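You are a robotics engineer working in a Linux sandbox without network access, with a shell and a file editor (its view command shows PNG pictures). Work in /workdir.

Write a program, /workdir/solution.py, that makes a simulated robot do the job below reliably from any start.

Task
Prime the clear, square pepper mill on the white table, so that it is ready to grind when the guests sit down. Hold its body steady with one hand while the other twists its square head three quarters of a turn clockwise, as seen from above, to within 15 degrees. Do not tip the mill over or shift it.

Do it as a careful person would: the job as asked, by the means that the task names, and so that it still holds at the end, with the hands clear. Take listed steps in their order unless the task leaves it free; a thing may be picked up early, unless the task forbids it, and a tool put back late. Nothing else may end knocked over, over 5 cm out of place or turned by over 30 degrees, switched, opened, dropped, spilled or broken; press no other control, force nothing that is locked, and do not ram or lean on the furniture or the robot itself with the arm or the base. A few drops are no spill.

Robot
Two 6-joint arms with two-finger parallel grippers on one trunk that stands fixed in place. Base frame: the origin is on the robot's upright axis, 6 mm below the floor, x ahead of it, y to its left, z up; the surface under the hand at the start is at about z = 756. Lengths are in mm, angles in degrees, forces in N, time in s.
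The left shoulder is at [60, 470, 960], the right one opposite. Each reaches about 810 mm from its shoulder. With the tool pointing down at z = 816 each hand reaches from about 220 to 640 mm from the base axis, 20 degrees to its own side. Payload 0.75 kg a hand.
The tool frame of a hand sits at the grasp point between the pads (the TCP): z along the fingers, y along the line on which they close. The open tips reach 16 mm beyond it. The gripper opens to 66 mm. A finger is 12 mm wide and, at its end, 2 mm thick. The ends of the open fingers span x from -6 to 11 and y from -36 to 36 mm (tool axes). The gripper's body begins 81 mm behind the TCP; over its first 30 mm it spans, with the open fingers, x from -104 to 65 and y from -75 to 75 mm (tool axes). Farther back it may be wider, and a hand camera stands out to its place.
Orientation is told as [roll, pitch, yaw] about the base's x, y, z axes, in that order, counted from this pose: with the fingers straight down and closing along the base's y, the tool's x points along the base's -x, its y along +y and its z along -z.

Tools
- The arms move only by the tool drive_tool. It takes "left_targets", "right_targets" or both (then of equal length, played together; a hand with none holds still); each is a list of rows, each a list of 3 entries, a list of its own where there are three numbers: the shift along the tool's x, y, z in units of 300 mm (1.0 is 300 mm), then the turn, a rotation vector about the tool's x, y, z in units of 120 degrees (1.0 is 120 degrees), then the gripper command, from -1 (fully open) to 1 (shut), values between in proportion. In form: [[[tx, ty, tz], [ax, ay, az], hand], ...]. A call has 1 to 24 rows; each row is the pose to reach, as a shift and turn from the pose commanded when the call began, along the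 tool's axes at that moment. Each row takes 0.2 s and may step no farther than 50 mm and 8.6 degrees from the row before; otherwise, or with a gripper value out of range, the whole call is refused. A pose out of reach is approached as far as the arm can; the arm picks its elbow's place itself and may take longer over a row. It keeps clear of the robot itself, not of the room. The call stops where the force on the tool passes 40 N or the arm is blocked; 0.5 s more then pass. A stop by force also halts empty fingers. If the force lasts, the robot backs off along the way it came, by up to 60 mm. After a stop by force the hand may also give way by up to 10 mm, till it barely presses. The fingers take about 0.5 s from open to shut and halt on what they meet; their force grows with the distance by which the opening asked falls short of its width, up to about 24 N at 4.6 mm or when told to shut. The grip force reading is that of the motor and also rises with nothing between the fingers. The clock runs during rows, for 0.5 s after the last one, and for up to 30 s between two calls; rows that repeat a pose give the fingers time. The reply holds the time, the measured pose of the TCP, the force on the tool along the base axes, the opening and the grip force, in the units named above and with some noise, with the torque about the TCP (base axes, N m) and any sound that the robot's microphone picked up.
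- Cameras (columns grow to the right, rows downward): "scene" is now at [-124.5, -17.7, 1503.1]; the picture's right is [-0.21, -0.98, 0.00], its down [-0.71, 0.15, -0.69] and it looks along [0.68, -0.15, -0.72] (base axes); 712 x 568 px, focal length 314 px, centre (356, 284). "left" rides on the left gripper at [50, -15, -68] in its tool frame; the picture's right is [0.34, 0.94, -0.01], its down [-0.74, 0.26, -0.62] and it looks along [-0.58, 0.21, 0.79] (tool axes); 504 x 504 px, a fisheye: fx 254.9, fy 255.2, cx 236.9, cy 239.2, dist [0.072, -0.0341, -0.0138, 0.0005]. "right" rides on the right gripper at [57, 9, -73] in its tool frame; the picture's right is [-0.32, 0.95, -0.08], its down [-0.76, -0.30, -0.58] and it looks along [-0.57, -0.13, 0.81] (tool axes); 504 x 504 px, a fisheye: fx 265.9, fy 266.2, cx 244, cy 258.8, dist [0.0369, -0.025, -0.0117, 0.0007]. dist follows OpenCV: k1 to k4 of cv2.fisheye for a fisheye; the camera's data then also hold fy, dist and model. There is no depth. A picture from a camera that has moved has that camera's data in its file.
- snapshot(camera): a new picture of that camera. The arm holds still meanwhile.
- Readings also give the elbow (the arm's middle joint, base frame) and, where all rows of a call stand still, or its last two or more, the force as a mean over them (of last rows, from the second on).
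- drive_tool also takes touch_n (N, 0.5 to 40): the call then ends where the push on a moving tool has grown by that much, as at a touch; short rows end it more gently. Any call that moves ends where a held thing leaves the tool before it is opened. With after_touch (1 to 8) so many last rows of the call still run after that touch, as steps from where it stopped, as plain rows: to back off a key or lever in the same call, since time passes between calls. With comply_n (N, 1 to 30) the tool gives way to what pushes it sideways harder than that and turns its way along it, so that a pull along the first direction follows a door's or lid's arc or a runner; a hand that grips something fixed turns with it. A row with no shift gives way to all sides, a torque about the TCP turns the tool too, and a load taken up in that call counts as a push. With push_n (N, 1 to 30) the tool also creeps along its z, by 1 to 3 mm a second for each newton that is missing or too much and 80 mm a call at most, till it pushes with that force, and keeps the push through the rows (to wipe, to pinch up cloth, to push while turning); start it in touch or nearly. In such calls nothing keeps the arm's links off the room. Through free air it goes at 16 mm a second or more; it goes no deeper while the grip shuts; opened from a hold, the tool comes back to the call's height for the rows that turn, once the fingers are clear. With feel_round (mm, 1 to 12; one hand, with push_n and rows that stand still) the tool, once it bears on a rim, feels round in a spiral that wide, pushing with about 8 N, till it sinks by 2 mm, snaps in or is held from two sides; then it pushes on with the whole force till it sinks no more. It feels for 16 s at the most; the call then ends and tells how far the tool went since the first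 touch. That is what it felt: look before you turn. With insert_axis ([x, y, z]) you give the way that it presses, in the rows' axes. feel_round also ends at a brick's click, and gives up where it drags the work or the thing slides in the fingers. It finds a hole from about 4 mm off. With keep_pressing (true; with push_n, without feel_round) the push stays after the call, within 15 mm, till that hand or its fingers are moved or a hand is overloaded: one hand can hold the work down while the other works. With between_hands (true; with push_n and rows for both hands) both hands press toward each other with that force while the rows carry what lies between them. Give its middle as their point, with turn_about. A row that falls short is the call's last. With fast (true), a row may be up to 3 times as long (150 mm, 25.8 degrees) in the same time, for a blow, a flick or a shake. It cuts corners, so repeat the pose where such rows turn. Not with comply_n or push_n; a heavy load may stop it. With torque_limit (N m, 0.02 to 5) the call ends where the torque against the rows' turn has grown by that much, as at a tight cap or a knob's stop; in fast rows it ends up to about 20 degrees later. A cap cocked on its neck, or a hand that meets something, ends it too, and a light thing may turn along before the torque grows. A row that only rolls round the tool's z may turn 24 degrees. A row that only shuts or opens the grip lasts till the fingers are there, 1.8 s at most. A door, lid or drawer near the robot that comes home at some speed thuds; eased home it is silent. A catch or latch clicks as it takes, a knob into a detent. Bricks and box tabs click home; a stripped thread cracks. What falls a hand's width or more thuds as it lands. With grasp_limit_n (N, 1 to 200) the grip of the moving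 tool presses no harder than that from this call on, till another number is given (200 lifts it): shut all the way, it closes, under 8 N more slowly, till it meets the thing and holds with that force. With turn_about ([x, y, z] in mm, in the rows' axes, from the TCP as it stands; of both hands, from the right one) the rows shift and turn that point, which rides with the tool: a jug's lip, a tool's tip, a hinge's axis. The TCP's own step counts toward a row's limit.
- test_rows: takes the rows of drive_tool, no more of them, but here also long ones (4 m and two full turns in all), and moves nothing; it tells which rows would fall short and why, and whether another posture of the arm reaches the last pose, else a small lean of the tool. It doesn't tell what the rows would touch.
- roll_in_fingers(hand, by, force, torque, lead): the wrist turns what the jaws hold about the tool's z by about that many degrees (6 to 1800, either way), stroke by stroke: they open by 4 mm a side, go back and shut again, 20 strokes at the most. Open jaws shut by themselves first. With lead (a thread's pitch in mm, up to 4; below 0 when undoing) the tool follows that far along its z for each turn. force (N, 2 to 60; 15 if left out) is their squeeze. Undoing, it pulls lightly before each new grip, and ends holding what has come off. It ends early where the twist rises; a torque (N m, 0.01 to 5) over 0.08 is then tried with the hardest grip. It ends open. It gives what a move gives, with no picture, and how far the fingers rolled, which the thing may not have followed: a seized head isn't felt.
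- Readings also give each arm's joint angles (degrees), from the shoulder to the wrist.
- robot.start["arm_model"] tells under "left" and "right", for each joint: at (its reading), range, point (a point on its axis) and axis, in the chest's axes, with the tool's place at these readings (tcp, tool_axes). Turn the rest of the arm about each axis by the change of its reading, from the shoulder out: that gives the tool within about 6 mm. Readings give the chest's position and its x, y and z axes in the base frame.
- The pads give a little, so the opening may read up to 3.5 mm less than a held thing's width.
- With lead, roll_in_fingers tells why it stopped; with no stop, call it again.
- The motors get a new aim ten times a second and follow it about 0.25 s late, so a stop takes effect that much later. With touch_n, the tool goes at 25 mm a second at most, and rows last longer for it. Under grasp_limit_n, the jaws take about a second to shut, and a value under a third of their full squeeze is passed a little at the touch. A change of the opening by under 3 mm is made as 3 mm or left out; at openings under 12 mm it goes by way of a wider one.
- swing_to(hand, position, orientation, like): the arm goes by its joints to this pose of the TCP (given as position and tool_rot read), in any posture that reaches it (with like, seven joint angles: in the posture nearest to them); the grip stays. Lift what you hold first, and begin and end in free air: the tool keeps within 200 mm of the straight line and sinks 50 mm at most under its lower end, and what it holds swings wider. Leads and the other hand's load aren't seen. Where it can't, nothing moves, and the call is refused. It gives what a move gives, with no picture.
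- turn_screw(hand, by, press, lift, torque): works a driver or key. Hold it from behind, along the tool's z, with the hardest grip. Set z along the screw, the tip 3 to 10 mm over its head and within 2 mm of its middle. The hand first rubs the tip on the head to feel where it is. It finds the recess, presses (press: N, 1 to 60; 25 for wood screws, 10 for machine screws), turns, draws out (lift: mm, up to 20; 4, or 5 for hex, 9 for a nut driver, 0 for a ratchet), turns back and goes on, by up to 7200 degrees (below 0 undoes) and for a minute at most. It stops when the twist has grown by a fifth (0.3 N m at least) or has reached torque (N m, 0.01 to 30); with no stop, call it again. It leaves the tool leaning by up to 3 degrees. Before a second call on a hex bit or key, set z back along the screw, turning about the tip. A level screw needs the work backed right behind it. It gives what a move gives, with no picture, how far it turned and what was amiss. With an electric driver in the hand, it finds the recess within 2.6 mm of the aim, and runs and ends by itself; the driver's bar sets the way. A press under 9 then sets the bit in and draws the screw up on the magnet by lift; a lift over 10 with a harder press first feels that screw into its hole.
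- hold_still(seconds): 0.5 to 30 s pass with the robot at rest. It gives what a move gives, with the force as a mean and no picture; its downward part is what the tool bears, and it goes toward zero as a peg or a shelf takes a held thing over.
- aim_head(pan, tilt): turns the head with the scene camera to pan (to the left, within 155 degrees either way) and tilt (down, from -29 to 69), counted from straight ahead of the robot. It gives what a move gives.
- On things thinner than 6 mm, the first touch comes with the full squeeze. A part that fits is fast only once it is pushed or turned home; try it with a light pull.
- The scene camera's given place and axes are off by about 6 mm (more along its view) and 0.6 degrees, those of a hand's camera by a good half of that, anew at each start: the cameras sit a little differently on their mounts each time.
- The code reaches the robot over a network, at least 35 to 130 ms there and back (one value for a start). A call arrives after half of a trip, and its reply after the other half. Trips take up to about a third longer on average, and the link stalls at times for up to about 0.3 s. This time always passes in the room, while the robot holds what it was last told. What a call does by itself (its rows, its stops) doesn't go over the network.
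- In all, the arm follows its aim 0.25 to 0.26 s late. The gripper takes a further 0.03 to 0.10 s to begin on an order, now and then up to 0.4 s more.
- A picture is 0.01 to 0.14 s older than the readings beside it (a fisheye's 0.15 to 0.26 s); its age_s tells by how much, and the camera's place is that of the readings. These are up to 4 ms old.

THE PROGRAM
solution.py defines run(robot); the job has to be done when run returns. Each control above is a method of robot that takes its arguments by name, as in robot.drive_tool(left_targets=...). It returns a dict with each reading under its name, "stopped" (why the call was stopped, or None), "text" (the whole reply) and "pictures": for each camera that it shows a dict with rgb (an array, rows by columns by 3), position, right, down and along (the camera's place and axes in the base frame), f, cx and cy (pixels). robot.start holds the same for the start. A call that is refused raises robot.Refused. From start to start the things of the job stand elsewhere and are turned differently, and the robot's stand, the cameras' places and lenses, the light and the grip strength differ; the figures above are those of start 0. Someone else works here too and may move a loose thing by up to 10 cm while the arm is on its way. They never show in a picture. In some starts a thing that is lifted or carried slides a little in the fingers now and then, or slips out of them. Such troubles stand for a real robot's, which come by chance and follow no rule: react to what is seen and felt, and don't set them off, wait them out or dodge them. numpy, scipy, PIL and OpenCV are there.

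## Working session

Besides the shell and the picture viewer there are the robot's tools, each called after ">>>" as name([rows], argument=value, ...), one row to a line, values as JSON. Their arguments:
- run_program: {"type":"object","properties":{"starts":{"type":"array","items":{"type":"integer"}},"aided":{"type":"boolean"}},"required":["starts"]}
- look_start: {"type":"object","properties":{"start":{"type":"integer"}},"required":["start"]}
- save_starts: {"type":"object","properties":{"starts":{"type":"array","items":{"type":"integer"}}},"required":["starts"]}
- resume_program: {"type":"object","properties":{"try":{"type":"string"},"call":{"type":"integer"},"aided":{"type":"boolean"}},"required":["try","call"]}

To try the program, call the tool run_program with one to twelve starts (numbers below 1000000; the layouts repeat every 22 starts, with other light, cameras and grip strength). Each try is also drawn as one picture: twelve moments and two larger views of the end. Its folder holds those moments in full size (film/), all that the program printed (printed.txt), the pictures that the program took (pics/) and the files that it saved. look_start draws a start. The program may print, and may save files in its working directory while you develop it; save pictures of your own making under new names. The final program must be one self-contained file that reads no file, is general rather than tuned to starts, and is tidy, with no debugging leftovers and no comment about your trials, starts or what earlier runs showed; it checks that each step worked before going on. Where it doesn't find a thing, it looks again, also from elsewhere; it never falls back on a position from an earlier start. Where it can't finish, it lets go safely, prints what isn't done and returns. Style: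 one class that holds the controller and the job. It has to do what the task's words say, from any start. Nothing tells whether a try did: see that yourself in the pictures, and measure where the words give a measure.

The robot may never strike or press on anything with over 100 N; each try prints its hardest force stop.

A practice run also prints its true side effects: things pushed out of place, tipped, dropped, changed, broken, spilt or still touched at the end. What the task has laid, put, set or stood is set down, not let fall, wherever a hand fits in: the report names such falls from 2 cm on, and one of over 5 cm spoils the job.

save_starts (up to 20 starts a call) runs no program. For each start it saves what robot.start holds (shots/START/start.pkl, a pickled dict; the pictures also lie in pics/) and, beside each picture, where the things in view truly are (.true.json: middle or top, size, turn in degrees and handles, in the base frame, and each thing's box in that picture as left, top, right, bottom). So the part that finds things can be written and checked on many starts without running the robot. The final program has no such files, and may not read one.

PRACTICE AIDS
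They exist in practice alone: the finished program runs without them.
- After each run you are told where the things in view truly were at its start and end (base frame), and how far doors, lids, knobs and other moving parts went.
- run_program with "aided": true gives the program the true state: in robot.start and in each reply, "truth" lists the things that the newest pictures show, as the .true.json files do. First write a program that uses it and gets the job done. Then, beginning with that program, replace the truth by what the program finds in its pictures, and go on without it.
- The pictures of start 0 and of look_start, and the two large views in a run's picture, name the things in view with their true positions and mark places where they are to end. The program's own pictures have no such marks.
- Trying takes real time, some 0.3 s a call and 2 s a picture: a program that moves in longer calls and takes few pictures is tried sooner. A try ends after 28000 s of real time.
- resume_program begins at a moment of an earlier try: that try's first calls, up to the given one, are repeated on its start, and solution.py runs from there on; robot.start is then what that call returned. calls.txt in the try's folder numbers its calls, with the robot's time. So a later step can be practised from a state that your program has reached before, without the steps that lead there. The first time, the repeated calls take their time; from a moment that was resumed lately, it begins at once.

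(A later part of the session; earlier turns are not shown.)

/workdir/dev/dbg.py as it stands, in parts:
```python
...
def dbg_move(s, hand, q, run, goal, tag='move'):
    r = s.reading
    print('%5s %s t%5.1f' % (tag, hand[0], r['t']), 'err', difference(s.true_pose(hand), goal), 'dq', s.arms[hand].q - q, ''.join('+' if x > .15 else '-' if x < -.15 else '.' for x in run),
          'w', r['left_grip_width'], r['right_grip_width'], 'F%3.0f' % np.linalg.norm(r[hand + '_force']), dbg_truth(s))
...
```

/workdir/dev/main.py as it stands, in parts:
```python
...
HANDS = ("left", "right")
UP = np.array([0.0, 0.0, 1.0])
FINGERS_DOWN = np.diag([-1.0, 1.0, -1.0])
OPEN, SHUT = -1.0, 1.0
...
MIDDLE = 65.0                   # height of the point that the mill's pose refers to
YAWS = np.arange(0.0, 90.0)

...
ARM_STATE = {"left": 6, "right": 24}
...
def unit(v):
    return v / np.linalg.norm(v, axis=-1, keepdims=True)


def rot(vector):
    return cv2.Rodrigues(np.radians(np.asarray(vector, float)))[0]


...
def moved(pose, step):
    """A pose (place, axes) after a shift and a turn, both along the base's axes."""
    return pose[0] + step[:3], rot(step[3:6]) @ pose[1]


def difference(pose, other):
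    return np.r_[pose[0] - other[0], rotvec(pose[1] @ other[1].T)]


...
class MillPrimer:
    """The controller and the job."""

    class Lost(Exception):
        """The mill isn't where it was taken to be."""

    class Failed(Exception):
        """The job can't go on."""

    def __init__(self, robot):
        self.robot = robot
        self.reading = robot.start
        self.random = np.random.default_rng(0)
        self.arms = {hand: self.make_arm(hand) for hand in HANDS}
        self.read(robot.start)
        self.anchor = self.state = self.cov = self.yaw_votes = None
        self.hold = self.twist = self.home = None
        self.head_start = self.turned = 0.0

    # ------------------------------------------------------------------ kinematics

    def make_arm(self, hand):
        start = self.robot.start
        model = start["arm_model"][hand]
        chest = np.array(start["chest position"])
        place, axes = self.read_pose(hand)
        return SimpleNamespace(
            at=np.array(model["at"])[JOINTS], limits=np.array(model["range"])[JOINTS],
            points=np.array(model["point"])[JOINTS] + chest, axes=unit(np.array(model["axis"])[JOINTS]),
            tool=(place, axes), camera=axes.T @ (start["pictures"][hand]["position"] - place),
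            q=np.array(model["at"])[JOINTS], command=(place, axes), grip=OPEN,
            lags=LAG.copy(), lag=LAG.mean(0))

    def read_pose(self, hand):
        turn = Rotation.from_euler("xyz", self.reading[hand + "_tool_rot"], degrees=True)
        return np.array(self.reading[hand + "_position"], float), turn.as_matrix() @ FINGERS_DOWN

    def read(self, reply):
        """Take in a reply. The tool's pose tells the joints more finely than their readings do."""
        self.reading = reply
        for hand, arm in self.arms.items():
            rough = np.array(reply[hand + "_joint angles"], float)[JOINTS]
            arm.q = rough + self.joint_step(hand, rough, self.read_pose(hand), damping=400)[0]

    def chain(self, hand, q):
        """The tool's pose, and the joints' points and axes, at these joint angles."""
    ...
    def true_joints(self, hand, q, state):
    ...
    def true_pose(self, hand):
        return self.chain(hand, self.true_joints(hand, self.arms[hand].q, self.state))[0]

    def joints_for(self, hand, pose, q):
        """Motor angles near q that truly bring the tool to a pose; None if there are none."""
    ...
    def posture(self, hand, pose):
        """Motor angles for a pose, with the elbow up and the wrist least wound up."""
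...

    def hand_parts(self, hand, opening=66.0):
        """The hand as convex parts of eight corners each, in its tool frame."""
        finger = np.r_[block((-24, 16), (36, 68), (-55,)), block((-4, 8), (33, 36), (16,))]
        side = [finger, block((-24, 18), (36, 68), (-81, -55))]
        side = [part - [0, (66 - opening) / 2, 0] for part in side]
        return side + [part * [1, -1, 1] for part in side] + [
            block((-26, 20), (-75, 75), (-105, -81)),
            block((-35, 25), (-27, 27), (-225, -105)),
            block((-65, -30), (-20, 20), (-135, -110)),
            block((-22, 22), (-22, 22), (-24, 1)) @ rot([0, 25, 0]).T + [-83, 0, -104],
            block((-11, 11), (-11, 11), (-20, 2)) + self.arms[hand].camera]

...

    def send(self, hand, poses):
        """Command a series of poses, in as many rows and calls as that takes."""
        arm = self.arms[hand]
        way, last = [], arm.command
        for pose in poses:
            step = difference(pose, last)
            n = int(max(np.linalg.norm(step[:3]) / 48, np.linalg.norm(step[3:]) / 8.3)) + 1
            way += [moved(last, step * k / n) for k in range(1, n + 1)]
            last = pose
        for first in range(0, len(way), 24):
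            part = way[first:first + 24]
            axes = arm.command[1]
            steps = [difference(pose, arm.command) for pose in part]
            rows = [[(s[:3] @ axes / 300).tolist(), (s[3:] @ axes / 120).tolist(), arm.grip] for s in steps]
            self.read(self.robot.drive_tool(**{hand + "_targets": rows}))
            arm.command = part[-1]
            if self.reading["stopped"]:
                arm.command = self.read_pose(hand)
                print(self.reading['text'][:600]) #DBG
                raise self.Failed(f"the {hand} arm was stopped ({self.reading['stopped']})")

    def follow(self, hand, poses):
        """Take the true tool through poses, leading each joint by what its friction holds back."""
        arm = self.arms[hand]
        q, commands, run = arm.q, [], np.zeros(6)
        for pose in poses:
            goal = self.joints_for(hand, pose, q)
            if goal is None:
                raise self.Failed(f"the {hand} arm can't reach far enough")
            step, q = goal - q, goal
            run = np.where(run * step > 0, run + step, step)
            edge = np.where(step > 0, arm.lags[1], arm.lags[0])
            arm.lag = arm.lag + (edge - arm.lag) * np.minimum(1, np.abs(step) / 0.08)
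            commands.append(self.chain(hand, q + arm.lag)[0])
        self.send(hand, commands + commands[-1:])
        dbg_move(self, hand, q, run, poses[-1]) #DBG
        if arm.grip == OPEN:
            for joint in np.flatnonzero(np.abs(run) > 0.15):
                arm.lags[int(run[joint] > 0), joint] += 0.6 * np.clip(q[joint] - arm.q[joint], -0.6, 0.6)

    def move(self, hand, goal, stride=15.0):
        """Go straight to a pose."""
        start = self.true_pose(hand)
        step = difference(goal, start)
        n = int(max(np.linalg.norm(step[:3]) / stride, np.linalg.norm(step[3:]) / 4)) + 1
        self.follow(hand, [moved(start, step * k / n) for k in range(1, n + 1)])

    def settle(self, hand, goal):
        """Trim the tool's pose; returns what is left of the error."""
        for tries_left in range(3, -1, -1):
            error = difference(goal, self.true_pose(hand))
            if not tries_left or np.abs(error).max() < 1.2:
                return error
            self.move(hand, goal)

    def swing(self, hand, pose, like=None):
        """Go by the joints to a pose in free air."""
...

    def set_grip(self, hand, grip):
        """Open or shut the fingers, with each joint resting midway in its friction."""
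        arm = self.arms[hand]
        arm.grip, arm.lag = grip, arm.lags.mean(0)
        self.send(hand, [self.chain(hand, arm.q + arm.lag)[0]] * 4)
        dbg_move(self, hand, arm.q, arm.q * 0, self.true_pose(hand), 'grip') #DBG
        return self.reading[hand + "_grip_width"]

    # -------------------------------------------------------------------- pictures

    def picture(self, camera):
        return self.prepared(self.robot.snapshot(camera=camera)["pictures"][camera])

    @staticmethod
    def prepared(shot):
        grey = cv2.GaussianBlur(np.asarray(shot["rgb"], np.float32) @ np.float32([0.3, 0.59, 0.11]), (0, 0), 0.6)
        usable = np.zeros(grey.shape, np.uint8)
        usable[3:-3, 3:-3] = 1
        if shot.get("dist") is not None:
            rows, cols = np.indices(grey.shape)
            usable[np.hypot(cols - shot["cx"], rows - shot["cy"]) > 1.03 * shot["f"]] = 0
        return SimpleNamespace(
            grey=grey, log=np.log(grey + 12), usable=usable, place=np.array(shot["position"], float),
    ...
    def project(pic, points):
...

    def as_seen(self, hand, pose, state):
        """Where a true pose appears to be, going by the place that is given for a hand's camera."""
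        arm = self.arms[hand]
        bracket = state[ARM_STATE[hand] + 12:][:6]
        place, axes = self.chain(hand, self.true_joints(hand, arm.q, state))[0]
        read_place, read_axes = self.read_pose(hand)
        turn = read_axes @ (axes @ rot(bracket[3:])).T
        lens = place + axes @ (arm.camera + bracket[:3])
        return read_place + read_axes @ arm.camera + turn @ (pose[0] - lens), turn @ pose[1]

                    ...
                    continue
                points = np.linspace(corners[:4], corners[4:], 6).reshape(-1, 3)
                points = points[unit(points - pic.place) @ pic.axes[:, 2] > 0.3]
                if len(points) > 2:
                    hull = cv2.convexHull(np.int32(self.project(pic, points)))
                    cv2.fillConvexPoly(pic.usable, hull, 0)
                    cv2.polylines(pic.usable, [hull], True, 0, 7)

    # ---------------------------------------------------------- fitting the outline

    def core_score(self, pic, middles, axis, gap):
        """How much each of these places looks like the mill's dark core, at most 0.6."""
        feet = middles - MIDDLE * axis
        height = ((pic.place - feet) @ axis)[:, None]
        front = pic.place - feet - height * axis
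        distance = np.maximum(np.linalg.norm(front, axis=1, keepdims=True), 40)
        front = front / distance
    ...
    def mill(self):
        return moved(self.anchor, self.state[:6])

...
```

```bash
cd /workdir && cp dev/main.py dev/main_v1.py && cat dev/main.py dev/dbg.py > solution.py && cat >> solution.py <<'E'

def run(robot):
    j = MillPrimer(robot); h='right'; arm=j.arms[h]
    pose=(np.array([430.,-80,1000]), rot(UP*45)@rot([0,-75,0])@FINGERS_DOWN)
    for name,d in (('fwd',[0,0,1]),('back',[0,0,-1]),('up',[-1,0,0]),('down',[1,0,0])):
        j.swing(h,pose); j.move(h,(pose[0]+pose[1]@d*15,pose[1]))
        c0=arm.command; p0=j.read_pose(h)
        rows=[[(np.array(d)*k*8/300).tolist(),[0,0,0],-1] for k in range(1,8)]
        rows=[[(np.array(d)*-5/300).tolist(),[0,0,0],-1]]*0+rows
        j.set_grip(h,OPEN)
        j.read(robot.drive_tool(right_targets=rows,touch_n=3))
        print(name,'TEXT',j.reading['text'][:1500] if name=='fwd' else j.reading['stopped'],list(j.reading.keys()) if name=='fwd' else '')
        print('  moved',difference(j.read_pose(h),p0)[:3]@pose[1])
        arm.command=j.read_pose(h); lags=arm.lags.copy()
        j.move(h,(pose[0]+[0,0,70],pose[1])); arm.lags=lags.copy()
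        j.move(h,(pose[0]+[0,0,-40],pose[1])); arm.lags=lags.copy()
    print(' '*2600)
E
```

```text
(no output)
```

>>> run_program(starts=[7], aided=true)

```text
start 7: the program ran to its end; ended at 40 s after 24 calls; force stops 0; side effects: none; picture: runs/007_start7/film.png
truly, at the start (base frame, mm): pepper mill middle [537.0, 9.0, 818.0], turned 109.0 degrees; pepper mill head middle [537.0, 9.0, 898.0], turned to -0.0 degrees (shut 0.0, open 360.0)
truly, at the end (base frame, mm): pepper mill middle [537.0, 9.0, 818.0], turned 109.0 degrees; pepper mill head middle [537.0, 9.0, 898.0], turned to -0.0 degrees (shut 0.0, open 360.0); napkin middle [613.0, -410.0, 776.0], its own corners [[673.0, -493.0, 789.0], [572.0, -503.0, 781.0], [573.0, -499.0, 796.0], [654.0, -499.0, 796.0]], 18% lying open; paper place mat middle [649.0, -381.0, 757.0], its own corners [[425.0, -557.0, 757.0], [877.0, -527.0, 757.0], [868.0, -211.0, 758.0], [416.0, -241.0, 757.0]], 100% lying open; square plate middle [610.0, -413.0, 768.0], turned 7.0 degrees
truly, parts that move: pepper mill head turns from 0 (shut) to 360 (open) degrees: -0 at the start, -0 to -0 on the way, -0 at the end
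```

```bash
cd /workdir && grep -v '^ *$' runs/007_start7/printed.txt | sed 's/MILL.*//' | cut -c1-900
```

```text
swing r t  3.4 err [ -0.0   1.9 -21.1  -1.6   1.8   0.0] dq [  0.2   2.2  -0.1   0.3   0.4  -0.0] --++-- w 66.0 66.0 F 16 
 move r t  4.7 err [ -0.2  -1.0  -0.7  -0.0   0.2  -0.2] dq [  0.0  -0.1   0.1   0.4   0.1  -0.1] -+--.. w 66.0 66.0 F 15 
 grip r t  6.1 err [  0.0   0.0   0.0   0.0   0.0   0.0] dq [  0.0   0.0   0.0   0.0   0.0   0.0] ...... w 66.0 66.0 F  4 
fwd TEXT t: 7.2
left_position: [271.1, 104.8, 1123.7]
left_tool_rot: [0.6, 0.4, 0.0]
left_force: [-3.5, 6.5, -6.7]
left_torque: [-0.29, -0.31, 0.07]
left_grip_width: 66.0
left_gripper_force: 0.2
left_joint angles: [60.0, 15.7, 0.0, 56.7, 0.1, 108.4, 59.9]
left_elbow: [129.0, 350.0, 1232.9]
right_position: [442.4, -68.5, 1008.0]
right_tool_rot: [0.4, -76.3, 44.3]
right_force: [6.3, 4.7, 1.0]
right_torque: [-0.04, -0.06, 0.05]
right_grip_width: 66.0
right_gripper_force: 0.0
right_joint angles: [47.3, 12.7, 0.0, 115.2, 6.0, -24.3, -4.8]
right_elbow: [143.9, -379.0, 1240.0]
right joints allow a turn about the tool's z of: [180.0, -170.0]
chest position: [-0.1, -0.1, 959.9]
chest axes: [[1.0, 0.0, 0.0], [0.0, 1.0, 0.0], [0.0, 0.0, 1.0]]
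head pan, tilt: [21.7, 56.1]
stopped in row 2 (right hand): the force on the tool changed by as much as was asked; the commanded pose now lies on the row's line, as far along as the tool got ['stopped', 'text', 't', 'left_position', 'left_tool_rot', 'left_force', 'left_torque', 'left_grip_width', 'left_gripper_force', 'left_joint angles', 'left_elbow', 'right_position', 'right_tool_rot', 'right_force', 'right_torque', 'right_grip_width', 'right_gripper_force', 'right_joint angles', 'right_elbow', "right joints allow a turn about the tool's z of", 'chest position', 'chest axes', 'head pan, tilt', 'stopped in row 2 (right hand)', 'truth', 'pictures']
  moved [ -2.6  -0.1   1.0]
 move r t  9.1 err [ -1.5  -2.1  13.0   0.9  -1.0  -0.1] dq [  0.0  -1.3  -0.1   1.1   0.1  -1.2] .--++- w 66.0 66.0 F 10 
 move r t 11.8 err [  0.3  -0.1   7.4   0.7  -1.1   0.3] dq [ -0.2  -0.6   0.1  -0.9  -0.8   0.4] .++--+ w 66.0 66.0 F  8 
swing r t 12.8 err [ -1.1  -2.5 -26.7  -2.2   2.0  -0.3] dq [ -0.0   2.2   0.9   0.6  -0.2  -0.5] +--++- w 66.0 66.0 F 10 
 move r t 14.2 err [ -0.3   0.4   5.8   0.5  -0.4   0.0] dq [  0.1  -0.5  -0.2   0.1   0.0  -0.0] .-+--+ w 66.0 66.0 F 17 
 grip r t 15.7 err [  0.0   0.0   0.0   0.0   0.0   0.0] dq [  0.0   0.0   0.0   0.0   0.0   0.0] ...... w 66.0 66.0 F  4 
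back TEXT stopped in row 1 (right hand): the force on the tool changed by as much as was asked; the commanded pose now lies on the row's line, as far along as the tool got 
  moved [  3.3  -0.1  -1.1]
 move r t 18.6 err [ -0.6  -0.4  14.2   1.4  -1.3   0.3] dq [ -0.1  -1.0  -0.3  -2.2  -0.5   2.0] ---++- w 66.0 66.0 F 11 
 move r t 21.3 err [  1.4   2.2  12.4   1.1  -1.5   0.2] dq [ -0.0  -0.8  -0.5  -0.4  -0.6  -0.1] .++--+ w 66.0 66.0 F  7 
swing r t 22.3 err [ -3.3  -0.9 -26.4  -2.0   2.0   0.4] dq [  0.1   2.2   1.0  -0.9  -0.3   0.8] .--++- w 66.0 66.0 F 11 
 move r t 23.7 err [  0.1  -1.8  -0.3  -0.2  -0.1  -0.3] dq [ -0.0  -0.2   0.3   1.0  -0.1  -1.1] .--++- w 66.0 66.0 F  9 
 grip r t 25.2 err [  0.0   0.0   0.0   0.0   0.0   0.0] dq [  0.0   0.0   0.0   0.0   0.0   0.0] ...... w 66.0 66.0 F  3 
up TEXT stopped in row 2 (right hand): the force on the tool changed by as much as was asked; the commanded pose now lies on the row's line, as far along as the tool got 
  moved [ -1.7  -0.1   0.1]
 move r t 27.9 err [ -2.6  -2.0   9.6   1.0  -0.7   0.4] dq [ -0.1  -1.2   0.4  -2.7  -0.3   2.7] .--++- w 66.0 66.0 F 11 
 move r t 30.4 err [ -2.1  -0.5   9.2   0.8  -0.9   0.1] dq [  0.2  -1.1   0.5   0.1  -0.6  -0.1] .++--+ w 66.0 66.0 F  8 
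swing r t 31.6 err [ -2.8  -0.7 -27.0  -2.3   2.1   0.2] dq [  0.1   2.3   0.8  -0.2  -0.0   0.2] ---++- w 66.0 66.0 F 11 
 move r t 32.6 err [ -0.2  -1.2   0.1  -0.2   0.2  -0.1] dq [ -0.1  -0.2   0.1   0.1   0.4  -0.1] .-+--+ w 66.0 66.0 F 16 
 grip r t 34.1 err [  0.0   0.0   0.0   0.0   0.0   0.0] dq [  0.0   0.0   0.0   0.0   0.0   0.0] ...... w 66.0 66.0 F  5 
down TEXT stopped in row 2 (right hand): the force on the tool changed by as much as was asked; the commanded pose now lies on the row's line, as far along as the tool got 
  moved [  0.3  -0.7  -0.7]
 move r t 37.4 err [ -1.9   0.1  10.6   1.0  -0.8   0.2] dq [  0.1  -0.9  -0.2  -0.8  -0.1   0.8] .--++- w 66.0 66.0 F 10 
 move r t 40.0 err [ -0.1   1.2  12.4   1.4  -1.4   0.5] dq [ -0.1  -1.0  -0.0  -1.2  -1.0   0.8] .++--+ w 66.0 66.0 F  8 
```

```bash
cd /workdir && cat dev/main.py dev/dbg.py > solution.py && cat >> solution.py <<'E'

def run(robot):
    j = MillPrimer(robot)
    for h,b in (('right',25),('left',-20)):
        arm=j.arms[h]; R=rot(UP*b); axes=R@rot([0,-85,0])@FINGERS_DOWN
        L=np.linalg.norm(arm.points[4]-arm.tool[0]); print('L',L)
        def P(d): return (arm.points[1]+R@[d,0,70]+L*axes[:,2],axes)
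        j.swing(h,P(480))
        for d in (500,520,540,550,560,570,575,580,585,590,594,585,575,560,540):
            try: j.move(h,P(d),5)
            except j.Failed as e:
                print('STOP',e)
                q=arm.q+arm.lags.mean(0); place,ax=j.chain(h,q)[0]; p0=j.read_pose(h)
                j.read(robot.swing_to(hand=h,position=place.tolist(),orientation=Rotation.from_matrix(ax@FINGERS_DOWN).as_euler('xyz',degrees=True).tolist(),like=np.insert(q,2,0).tolist()))
                arm.command=(place,ax); print('  rest moved',difference(j.read_pose(h),p0),j.reading['stopped'])
            pts=j.chain(h,arm.q)[1]
            print('SL',h,d,'slack %.0f'%(605.9-np.linalg.norm(pts[4]-pts[1])),'F %.0f'%np.linalg.norm(j.reading[h+'_force']),arm.q)
    print(' '*2600)
E
```

```text
(no output)
```

>>> run_program(starts=[7,17,5], aided=true)

```text
start 7: the program ran to its end; ended at 52 s after 34 calls; force stops 2, the hardest at 40 N; side effects: none; picture: runs/008_start7/film.png
truly, at the start (base frame, mm): pepper mill middle [537.0, 9.0, 818.0], turned 109.0 degrees; pepper mill head middle [537.0, 9.0, 898.0], turned to -0.0 degrees (shut 0.0, open 360.0)
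truly, at the end (base frame, mm): pepper mill middle [537.0, 9.0, 818.0], turned 109.0 degrees; pepper mill head middle [537.0, 9.0, 898.0], turned to -0.0 degrees (shut 0.0, open 360.0); ashtray middle [885.0, -141.0, 773.0], turned -6.0 degrees; paper place mat middle [649.0, -381.0, 757.0], its own corners [[425.0, -557.0, 757.0], [877.0, -527.0, 757.0], [868.0, -211.0, 758.0], [416.0, -241.0, 757.0]], 100% lying open; napkin middle [613.0, -410.0, 776.0], its own corners [[673.0, -493.0, 789.0], [572.0, -503.0, 781.0], [573.0, -499.0, 796.0], [654.0, -499.0, 796.0]], 18% lying open; square plate middle [610.0, -413.0, 768.0], turned 7.0 degrees; menu middle [1054.0, -246.0, 758.0], turned -8.0 degrees; napkin middle [1113.0, 152.0, 776.0], its own corners [[1213.0, 127.0, 788.0], [1142.0, 54.0, 781.0], [1141.0, 58.0, 797.0], [1202.0, 111.0, 796.0]], 18% lying open
truly, parts that move: pepper mill head turns from 0 (shut) to 360 (open) degrees: -0 at the start, -0 to -0 on the way, -0 at the end

start 17: the program ran to its end; ended at 50 s after 37 calls; force stops 5, the hardest at 40 N; side effects: none; picture: runs/008_start17/film.png
truly, at the start (base frame, mm): pepper mill middle [573.0, 33.0, 819.0], turned 18.0 degrees; pepper mill head middle [573.0, 33.0, 898.0], turned to 0.0 degrees (shut 0.0, open 360.0); napkin middle [491.0, -202.0, 777.0], its own corners [[536.0, -294.0, 790.0], [435.0, -286.0, 782.0], [437.0, -282.0, 797.0], [516.0, -296.0, 797.0]], 18% lying open; square plate middle [488.0, -204.0, 769.0], turned -3.0 degrees
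truly, at the end (base frame, mm): pepper mill middle [573.0, 33.0, 819.0], turned 18.0 degrees; pepper mill head middle [573.0, 33.0, 898.0], turned to 0.0 degrees (shut 0.0, open 360.0); ashtray middle [805.0, 16.0, 774.0], turned -15.0 degrees; paper place mat middle [532.0, -179.0, 758.0], its own corners [[281.0, -314.0, 758.0], [731.0, -363.0, 758.0], [776.0, -50.0, 759.0], [326.0, -1.0, 758.0]], 100% lying open; napkin middle [491.0, -202.0, 777.0], its own corners [[536.0, -294.0, 790.0], [435.0, -286.0, 782.0], [437.0, -282.0, 797.0], [516.0, -296.0, 797.0]], 18% lying open; menu middle [950.0, -193.0, 759.0], turned 30.0 degrees; square plate middle [488.0, -204.0, 769.0], turned -3.0 degrees; napkin middle [1081.0, 265.0, 777.0], its own corners [[1175.0, 223.0, 789.0], [1092.0, 165.0, 782.0], [1092.0, 169.0, 797.0], [1161.0, 210.0, 796.0]], 18% lying open; paper place mat middle [1079.0, 212.0, 758.0], its own corners [[1330.0, 347.0, 758.0], [880.0, 396.0, 759.0], [834.0, 83.0, 758.0], [1285.0, 34.0, 759.0]], 100% lying open; square plate middle [1080.0, 262.0, 769.0], turned 35.0 degrees
truly, parts that move: pepper mill head turns from 0 (shut) to 360 (open) degrees: 0 at the start, 0 to 0 on the way, 0 at the end

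start 5: the program ran to its end; ended at 51 s after 34 calls; force stops 2, the hardest at 40 N; side effects: none; picture: runs/008_start5/film.png
truly, at the start (base frame, mm): pepper mill middle [397.0, 151.0, 816.0], turned 25.0 degrees; pepper mill head middle [397.0, 151.0, 896.0], turned to 0.0 degrees (shut 0.0, open 360.0)
truly, at the end (base frame, mm): pepper mill middle [397.0, 151.0, 816.0], turned 25.0 degrees; pepper mill head middle [397.0, 151.0, 896.0], turned to 0.0 degrees (shut 0.0, open 360.0); napkin middle [941.0, 303.0, 775.0], its own corners [[1042.0, 282.0, 787.0], [973.0, 207.0, 780.0], [972.0, 211.0, 795.0], [1031.0, 266.0, 794.0]], 18% lying open; square plate middle [941.0, 299.0, 767.0], turned 48.0 degrees; ashtray middle [670.0, 23.0, 772.0], turned 9.0 degrees; paper place mat middle [950.0, 251.0, 756.0], its own corners [[1167.0, 436.0, 756.0], [717.0, 387.0, 757.0], [739.0, 72.0, 756.0], [1190.0, 121.0, 757.0]], 100% lying open; menu middle [921.0, -193.0, 757.0], turned 16.0 degrees; paper place mat middle [500.0, -249.0, 755.0], its own corners [[283.0, -434.0, 756.0], [734.0, -385.0, 756.0], [711.0, -70.0, 757.0], [261.0, -119.0, 756.0]], 100% lying open; napkin middle [465.0, -280.0, 775.0], its own corners [[528.0, -360.0, 788.0], [428.0, -374.0, 780.0], [429.0, -370.0, 795.0], [510.0, -366.0, 794.0]], 18% lying open; square plate middle [463.0, -282.0, 767.0], turned 10.0 degrees
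truly, parts that move: pepper mill head turns from 0 (shut) to 360 (open) degrees: 0 at the start, 0 to 0 on the way, 0 at the end
```

```bash
cd /workdir && for i in 7 17 5; do echo == $i; grep -E '^(SL|STOP|  rest|L )' runs/008_start$i/printed.txt | cut -c1-330 | awk '/^SL/{printf "%s%s:sl%s F%s | ", substr($2,1,1),$3,$5,$7; next}{print "\n"$0}'; echo; done
```

```text
== 7

L 199.52468518957747
r500:sl101 F21 | r520:sl80 F24 | r540:sl60 F27 | r550:sl50 F29 | r560:sl41 F31 | r570:sl30 F33 | r575:sl26 F35 | r580:sl21 F36 | r585:sl16 F37 | r590:sl10 F38 | r594:sl8 F38 | 
STOP the right arm was stopped (stopped in row 3 (right hand): the force on the tool passed its limit at 40 N (the readings are from after the stop); the commanded pose is now the measured one)

  rest moved [ -0.2   0.1  -0.3   0.3   0.1   0.1] None
r585:sl13 F1 | 
STOP the right arm was stopped (stopped in row 3 (right hand): the force on the tool passed its limit at 40 N (the readings are from after the stop); the commanded pose is now the measured one)

  rest moved [  0.3   0.6  -0.5   0.2   0.1  -0.0] None
r575:sl18 F4 | r560:sl41 F35 | r540:sl60 F31 | 
L 199.71306917675673
l500:sl100 F18 | l520:sl80 F20 | l540:sl60 F24 | l550:sl50 F24 | l560:sl41 F26 | l570:sl32 F28 | l575:sl26 F29 | l580:sl20 F31 | l585:sl16 F32 | l590:sl11 F33 | l594:sl7 F32 | l585:sl16 F38 | l575:sl26 F33 | l560:sl41 F32 | l540:sl61 F27 | 
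== 17

L 199.5185455039205
r500:sl99 F20 | r520:sl80 F23 | r540:sl61 F25 | r550:sl51 F26 | r560:sl40 F26 | r570:sl30 F32 | r575:sl25 F32 | r580:sl21 F34 | r585:sl16 F33 | r590:sl11 F36 | r594:sl7 F36 | 
STOP the right arm was stopped (stopped in row 3 (right hand): the force on the tool passed its limit at 40 N (the readings are from after the stop); the commanded pose is now the measured one)

  rest moved [  0.1  -0.1  -1.9   0.1   0.0  -0.1] None
r585:sl12 F22 | 
STOP the right arm was stopped (stopped in row 3 (right hand): the force on the tool passed its limit at 40 N (the readings are from after the stop); the commanded pose is now the measured one)

  rest moved [  0.0  -0.1  -1.3   0.0   0.0  -0.0] None
r575:sl17 F21 | r560:sl40 F34 | r540:sl62 F30 | 
L 199.62084059536483
l500:sl99 F23 | l520:sl80 F25 | l540:sl61 F27 | l550:sl51 F29 | l560:sl41 F32 | l570:sl31 F33 | l575:sl26 F35 | l580:sl21 F36 | l585:sl16 F37 | l590:sl12 F38 | l594:sl7 F34 | 
STOP the left arm can't reach far enough

  rest moved [ -0.2  -0.5   0.3  -0.1   0.0  -0.1] None
l585:sl7 F15 | 
STOP the left arm was stopped (stopped in row 3 (left hand): the force on the tool passed its limit at 40 N (the readings are from after the stop); the commanded pose is now the measured one)

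  rest moved [  0.5   0.3  -2.4   0.2   0.1  -0.0] None
l575:sl11 F26 | 
STOP the left arm was stopped (stopped in row 3 (left hand): the force on the tool passed its limit at 40 N (the readings are from after the stop); the commanded pose is now the measured one)

  rest moved [  0.5  -0.4  -3.9   0.0   0.2   0.0] None
l560:sl14 F26 | 
STOP the left arm was stopped (stopped in row 3 (left hand): the force on the tool passed its limit at 40 N (the readings are from after the stop); the commanded pose is now the measured one)

  rest moved [  0.5  -0.1  -0.3  -0.0  -0.1  -0.0] None
l540:sl17 F11 | 
== 5

L 199.70833733222062
r500:sl100 F19 | r520:sl80 F21 | r540:sl60 F19 | r550:sl51 F24 | r560:sl41 F26 | r570:sl31 F28 | r575:sl26 F30 | r580:sl21 F31 | r585:sl16 F31 | r590:sl10 F23 | r594:sl8 F30 | r585:sl16 F37 | r575:sl26 F31 | r560:sl40 F31 | r540:sl61 F27 | 
L 199.60926832188943
l500:sl100 F20 | l520:sl80 F22 | l540:sl60 F27 | l550:sl50 F27 | l560:sl42 F28 | l570:sl31 F31 | l575:sl26 F32 | l580:sl21 F31 | l585:sl16 F36 | l590:sl11 F36 | l594:sl8 F36 | 
STOP the left arm was stopped (stopped in row 3 (left hand): the force on the tool passed its limit at 40 N (the readings are from after the stop); the commanded pose is now the measured one)

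  rest moved [  0.2  -0.3  -0.5   0.2   0.0  -0.0] None
l585:sl12 F10 | 
STOP the left arm was stopped (stopped in row 3 (left hand): the force on the tool passed its limit at 40 N (the readings are from after the stop); the commanded pose is now the measured one)

  rest moved [  0.0  -0.4  -0.7   0.1   0.2  -0.1] None
l575:sl17 F3 | l560:sl41 F34 | l540:sl60 F29 | 
```

```bash
cd /workdir && python3 - <<'E'
s=open('dev/main.py').read()
def cut(a,b,new):
    global s
    i=s.index(a); j=s.index(b,i) if b else len(s)
    s=s[:i]+new+s[j:]
def rep(a,b):
    global s
    assert s.count(a)==1,(a,s.count(a)); s=s.replace(a,b)

rep('YAWS = np.arange(0.0, 90.0)','YAWS = np.arange(0.0, 90.0, 2.5)')
cut('    class Lost(Exception):','    # ------------------------------------------------------------------ kinematics','''    class Failed(Exception):
        """The job can't be done."""

    class Setback(Exception):
        """A step went wrong; the job can be taken up again."""

    class Lost(Setback):
        """The mill isn't where it was taken to be."""

    def __init__(self, robot):
        self.robot = robot
        self.reading = robot.start
        self.random = np.random.default_rng(0)
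        self.arms = {hand: self.make_arm(hand) for hand in HANDS}
        self.read(robot.start)
        self.anchor = self.state = self.cov = None      # the filter
        self.hold = self.twist = None                   # the hands' roles
        self.head_start = 0.0                           # the head's first turn on the body, anticlockwise
        self.turned = 0.0                               # its turn since then, clockwise
        self.touched = False

''')
rep('command=(place, axes), grip=OPEN,\n            lags','command=(place, axes), grip=OPEN, close_by=False,\n            lags')

cut('    def send(self','    def move(self','''    def send(self, hand, poses):
        """Command a series of poses, in as many rows and calls as that takes; False after a stop."""
        arm = self.arms[hand]
        way, last = [], arm.command
        for pose in poses:
            step = difference(pose, last)
            n = int(max(np.linalg.norm(step[:3]) / 48, np.linalg.norm(step[3:]) / 8.3)) + 1
            way += [moved(last, step * k / n) for k in range(1, n + 1)]
            last = pose
        for first in range(0, len(way), 24):
            part = way[first:first + 24]
            axes = arm.command[1]
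            steps = [difference(pose, arm.command) for pose in part]
            rows = [[(s[:3] @ axes / 300).tolist(), (s[3:] @ axes / 120).tolist(), arm.grip] for s in steps]
            self.read(self.robot.drive_tool(**{hand + "_targets": rows}))
            arm.command = part[-1]
            if self.reading["stopped"]:
                arm.command = self.read_pose(hand)
                print('STOP', self.reading['stopped'], 'slack', self.slack(hand, arm.q)) #DBG
                return False
        return True

    def follow(self, hand, poses, retries=8):
        """Take the true tool through poses, leading each joint by what its friction holds back."""
        arm = self.arms[hand]
        q, commands, run = arm.q, [], np.zeros(6)
        for pose in poses:
            goal = self.joints_for(hand, pose, q)
            if goal is None:
                raise self.Setback(f"the {hand} arm can't reach far enough")
            step, q = goal - q, goal
            run = np.where(run * step > 0, run + step, step)
            edge = np.where(step > 0, arm.lags[1], arm.lags[0])
            arm.lag = arm.lag + (edge - arm.lag) * np.minimum(1, np.abs(step) / 0.08)
            commands.append(self.chain(hand, q + arm.lag)[0])
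        if not self.send(hand, commands + commands[-1:]):
            # Only in a stretched arm does friction alone read as a force that stops it.
            if not retries or self.slack(hand, arm.q) > 60:
                raise self.Setback(f"the {hand} arm was stopped")
            here = np.argmin([np.linalg.norm(difference(pose, self.true_pose(hand))) for pose in poses])
            self.follow(hand, poses[here + 1:] or poses[-1:], retries - 1)
            return
        dbg_move(self, hand, q, run, poses[-1]) #DBG
        if arm.grip == OPEN:
            for joint in np.flatnonzero(np.abs(run) > 0.15):
                arm.lags[int(run[joint] > 0), joint] += 0.4 * np.clip(q[joint] - arm.q[joint], -0.6, 0.6)

''')
cut('    def settle(self','    def set_grip','''    def settle(self, hand, goal, stride=15.0):
        """Go to a pose and trim what is left of the error."""
        for _ in range(4):
            self.move(hand, goal, stride)
            error = np.abs(difference(goal, self.true_pose(hand))[:3] @ goal[1])
            if np.all(error < [2.5, 1.5, 3]):
                return
        if np.any(error > [9, 5, 9]):
            raise self.Setback(f"the {hand} hand doesn't get to its place")

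    def swing(self, hand, pose, like=None):
        """Go by the joints to a pose in free air."""
        arm = self.arms[hand]
        q = self.posture(hand, pose) if like is None else self.joints_for(hand, pose, like)
        if q is None:
            raise self.Setback(f"the {hand} arm can't reach far enough")
        lag = np.where(q > arm.q, arm.lags[1], arm.lags[0])
        place, axes = self.chain(hand, q + lag)[0]
        angles = Rotation.from_matrix(axes @ FINGERS_DOWN).as_euler("xyz", degrees=True)
        run = q - arm.q #DBG
        self.read(self.robot.swing_to(hand=hand, position=place.tolist(), orientation=angles.tolist(),
                                      like=np.insert(q, 2, 0).tolist()))
        arm.command, arm.lag = (place, axes), lag
        dbg_move(self, hand, q, run, pose, 'swing') #DBG
        if self.reading["stopped"]:
            arm.command = self.read_pose(hand)
            raise self.Setback(f"the {hand} arm was stopped")

''')
cut('    def picture(self','    @staticmethod\n    def project','''    def picture(self, camera, shot=None):
        """A new picture in grey, weighted to red, in which the core stands out best."""
        shot = shot or self.robot.snapshot(camera=camera)["pictures"][camera]
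        grey = cv2.GaussianBlur(np.asarray(shot["rgb"], np.float32) @ np.float32([0.6, 0.3, 0.1]), (0, 0), 0.6)
        usable = np.zeros(grey.shape, np.uint8)
        usable[3:-3, 3:-3] = 1
        if shot.get("dist") is not None:
            rows, cols = np.indices(grey.shape)
            usable[np.hypot(cols - shot["cx"], rows - shot["cy"]) > 1.03 * shot["f"]] = 0
        pic = SimpleNamespace(
            camera=camera, grey=grey, log=np.log(grey + 12), usable=usable, dist=shot.get("dist"),
            place=np.array(shot["position"], float), axes=np.array([shot["right"], shot["down"], shot["along"]]).T,
            focal=np.array([shot["f"], shot.get("fy", shot["f"])]), centre=np.array([shot["cx"], shot["cy"]]) - 0.5)
        if camera in HANDS:
            pic.q, pic.tool = self.arms[camera].q, self.read_pose(camera)
        dbg_shot(self, pic, shot) #DBG
        return pic

''')
cut('    def as_seen(self','    # ---------------------------------------------------------- fitting','''    def as_seen(self, pic, pose, state):
        """Where a true pose appears to be, going by the place that is given for a picture's camera."""
        if pic.camera not in HANDS:
            return pose
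        hand, mount = pic.camera, self.arms[pic.camera].camera
        bracket = state[ARM_STATE[hand] + 12:][:6]
        place, axes = self.chain(hand, self.true_joints(hand, pic.q, state))[0]
        turn = pic.tool[1] @ (axes @ rot(bracket[3:])).T
        lens = place + axes @ (mount + bracket[:3])
        return pic.tool[0] + pic.tool[1] @ mount + turn @ (pose[0] - lens), turn @ pose[1]

    def mask_hands(self, pic):
        """Rule out the pixels that show a hand."""
        for hand in HANDS:
            place, axes = self.as_seen(pic, self.true_pose(hand), self.state)
            parts = self.hand_parts(hand, self.reading[hand + "_grip_width"])
            for part in parts[:4] if hand == pic.camera else parts:
                corners = part @ axes.T + place
                if pic.camera not in (hand, "scene"):
                    if ((corners.mean(0) - self.mill()[0]) * (self.mill()[0] - pic.place))[:2].sum() > 0:
                        continue
                points = np.linspace(corners[:4], corners[4:], 6).reshape(-1, 3)
                points = points[unit(points - pic.place) @ pic.axes[:, 2] > 0.3]
                if len(points) > 2:
                    hull = cv2.convexHull(np.int32(self.project(pic, points)))
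                    cv2.fillConvexPoly(pic.usable, hull, 0)
                    cv2.polylines(pic.usable, [hull], True, 0, 7)

''')
rep('    def hand_parts(self','''    def slack(self, hand, q):
        """How far an arm is from its full stretch."""
        points = self.chain(hand, q)[1]
        return np.linalg.norm(points[[2, 4, 4]] - points[[1, 2, 1]], axis=1) @ [1, 1, -1]

    def hand_parts(self''')
open('dev/main.py','w').write(s)
E
echo ok
```

```text
ok
```

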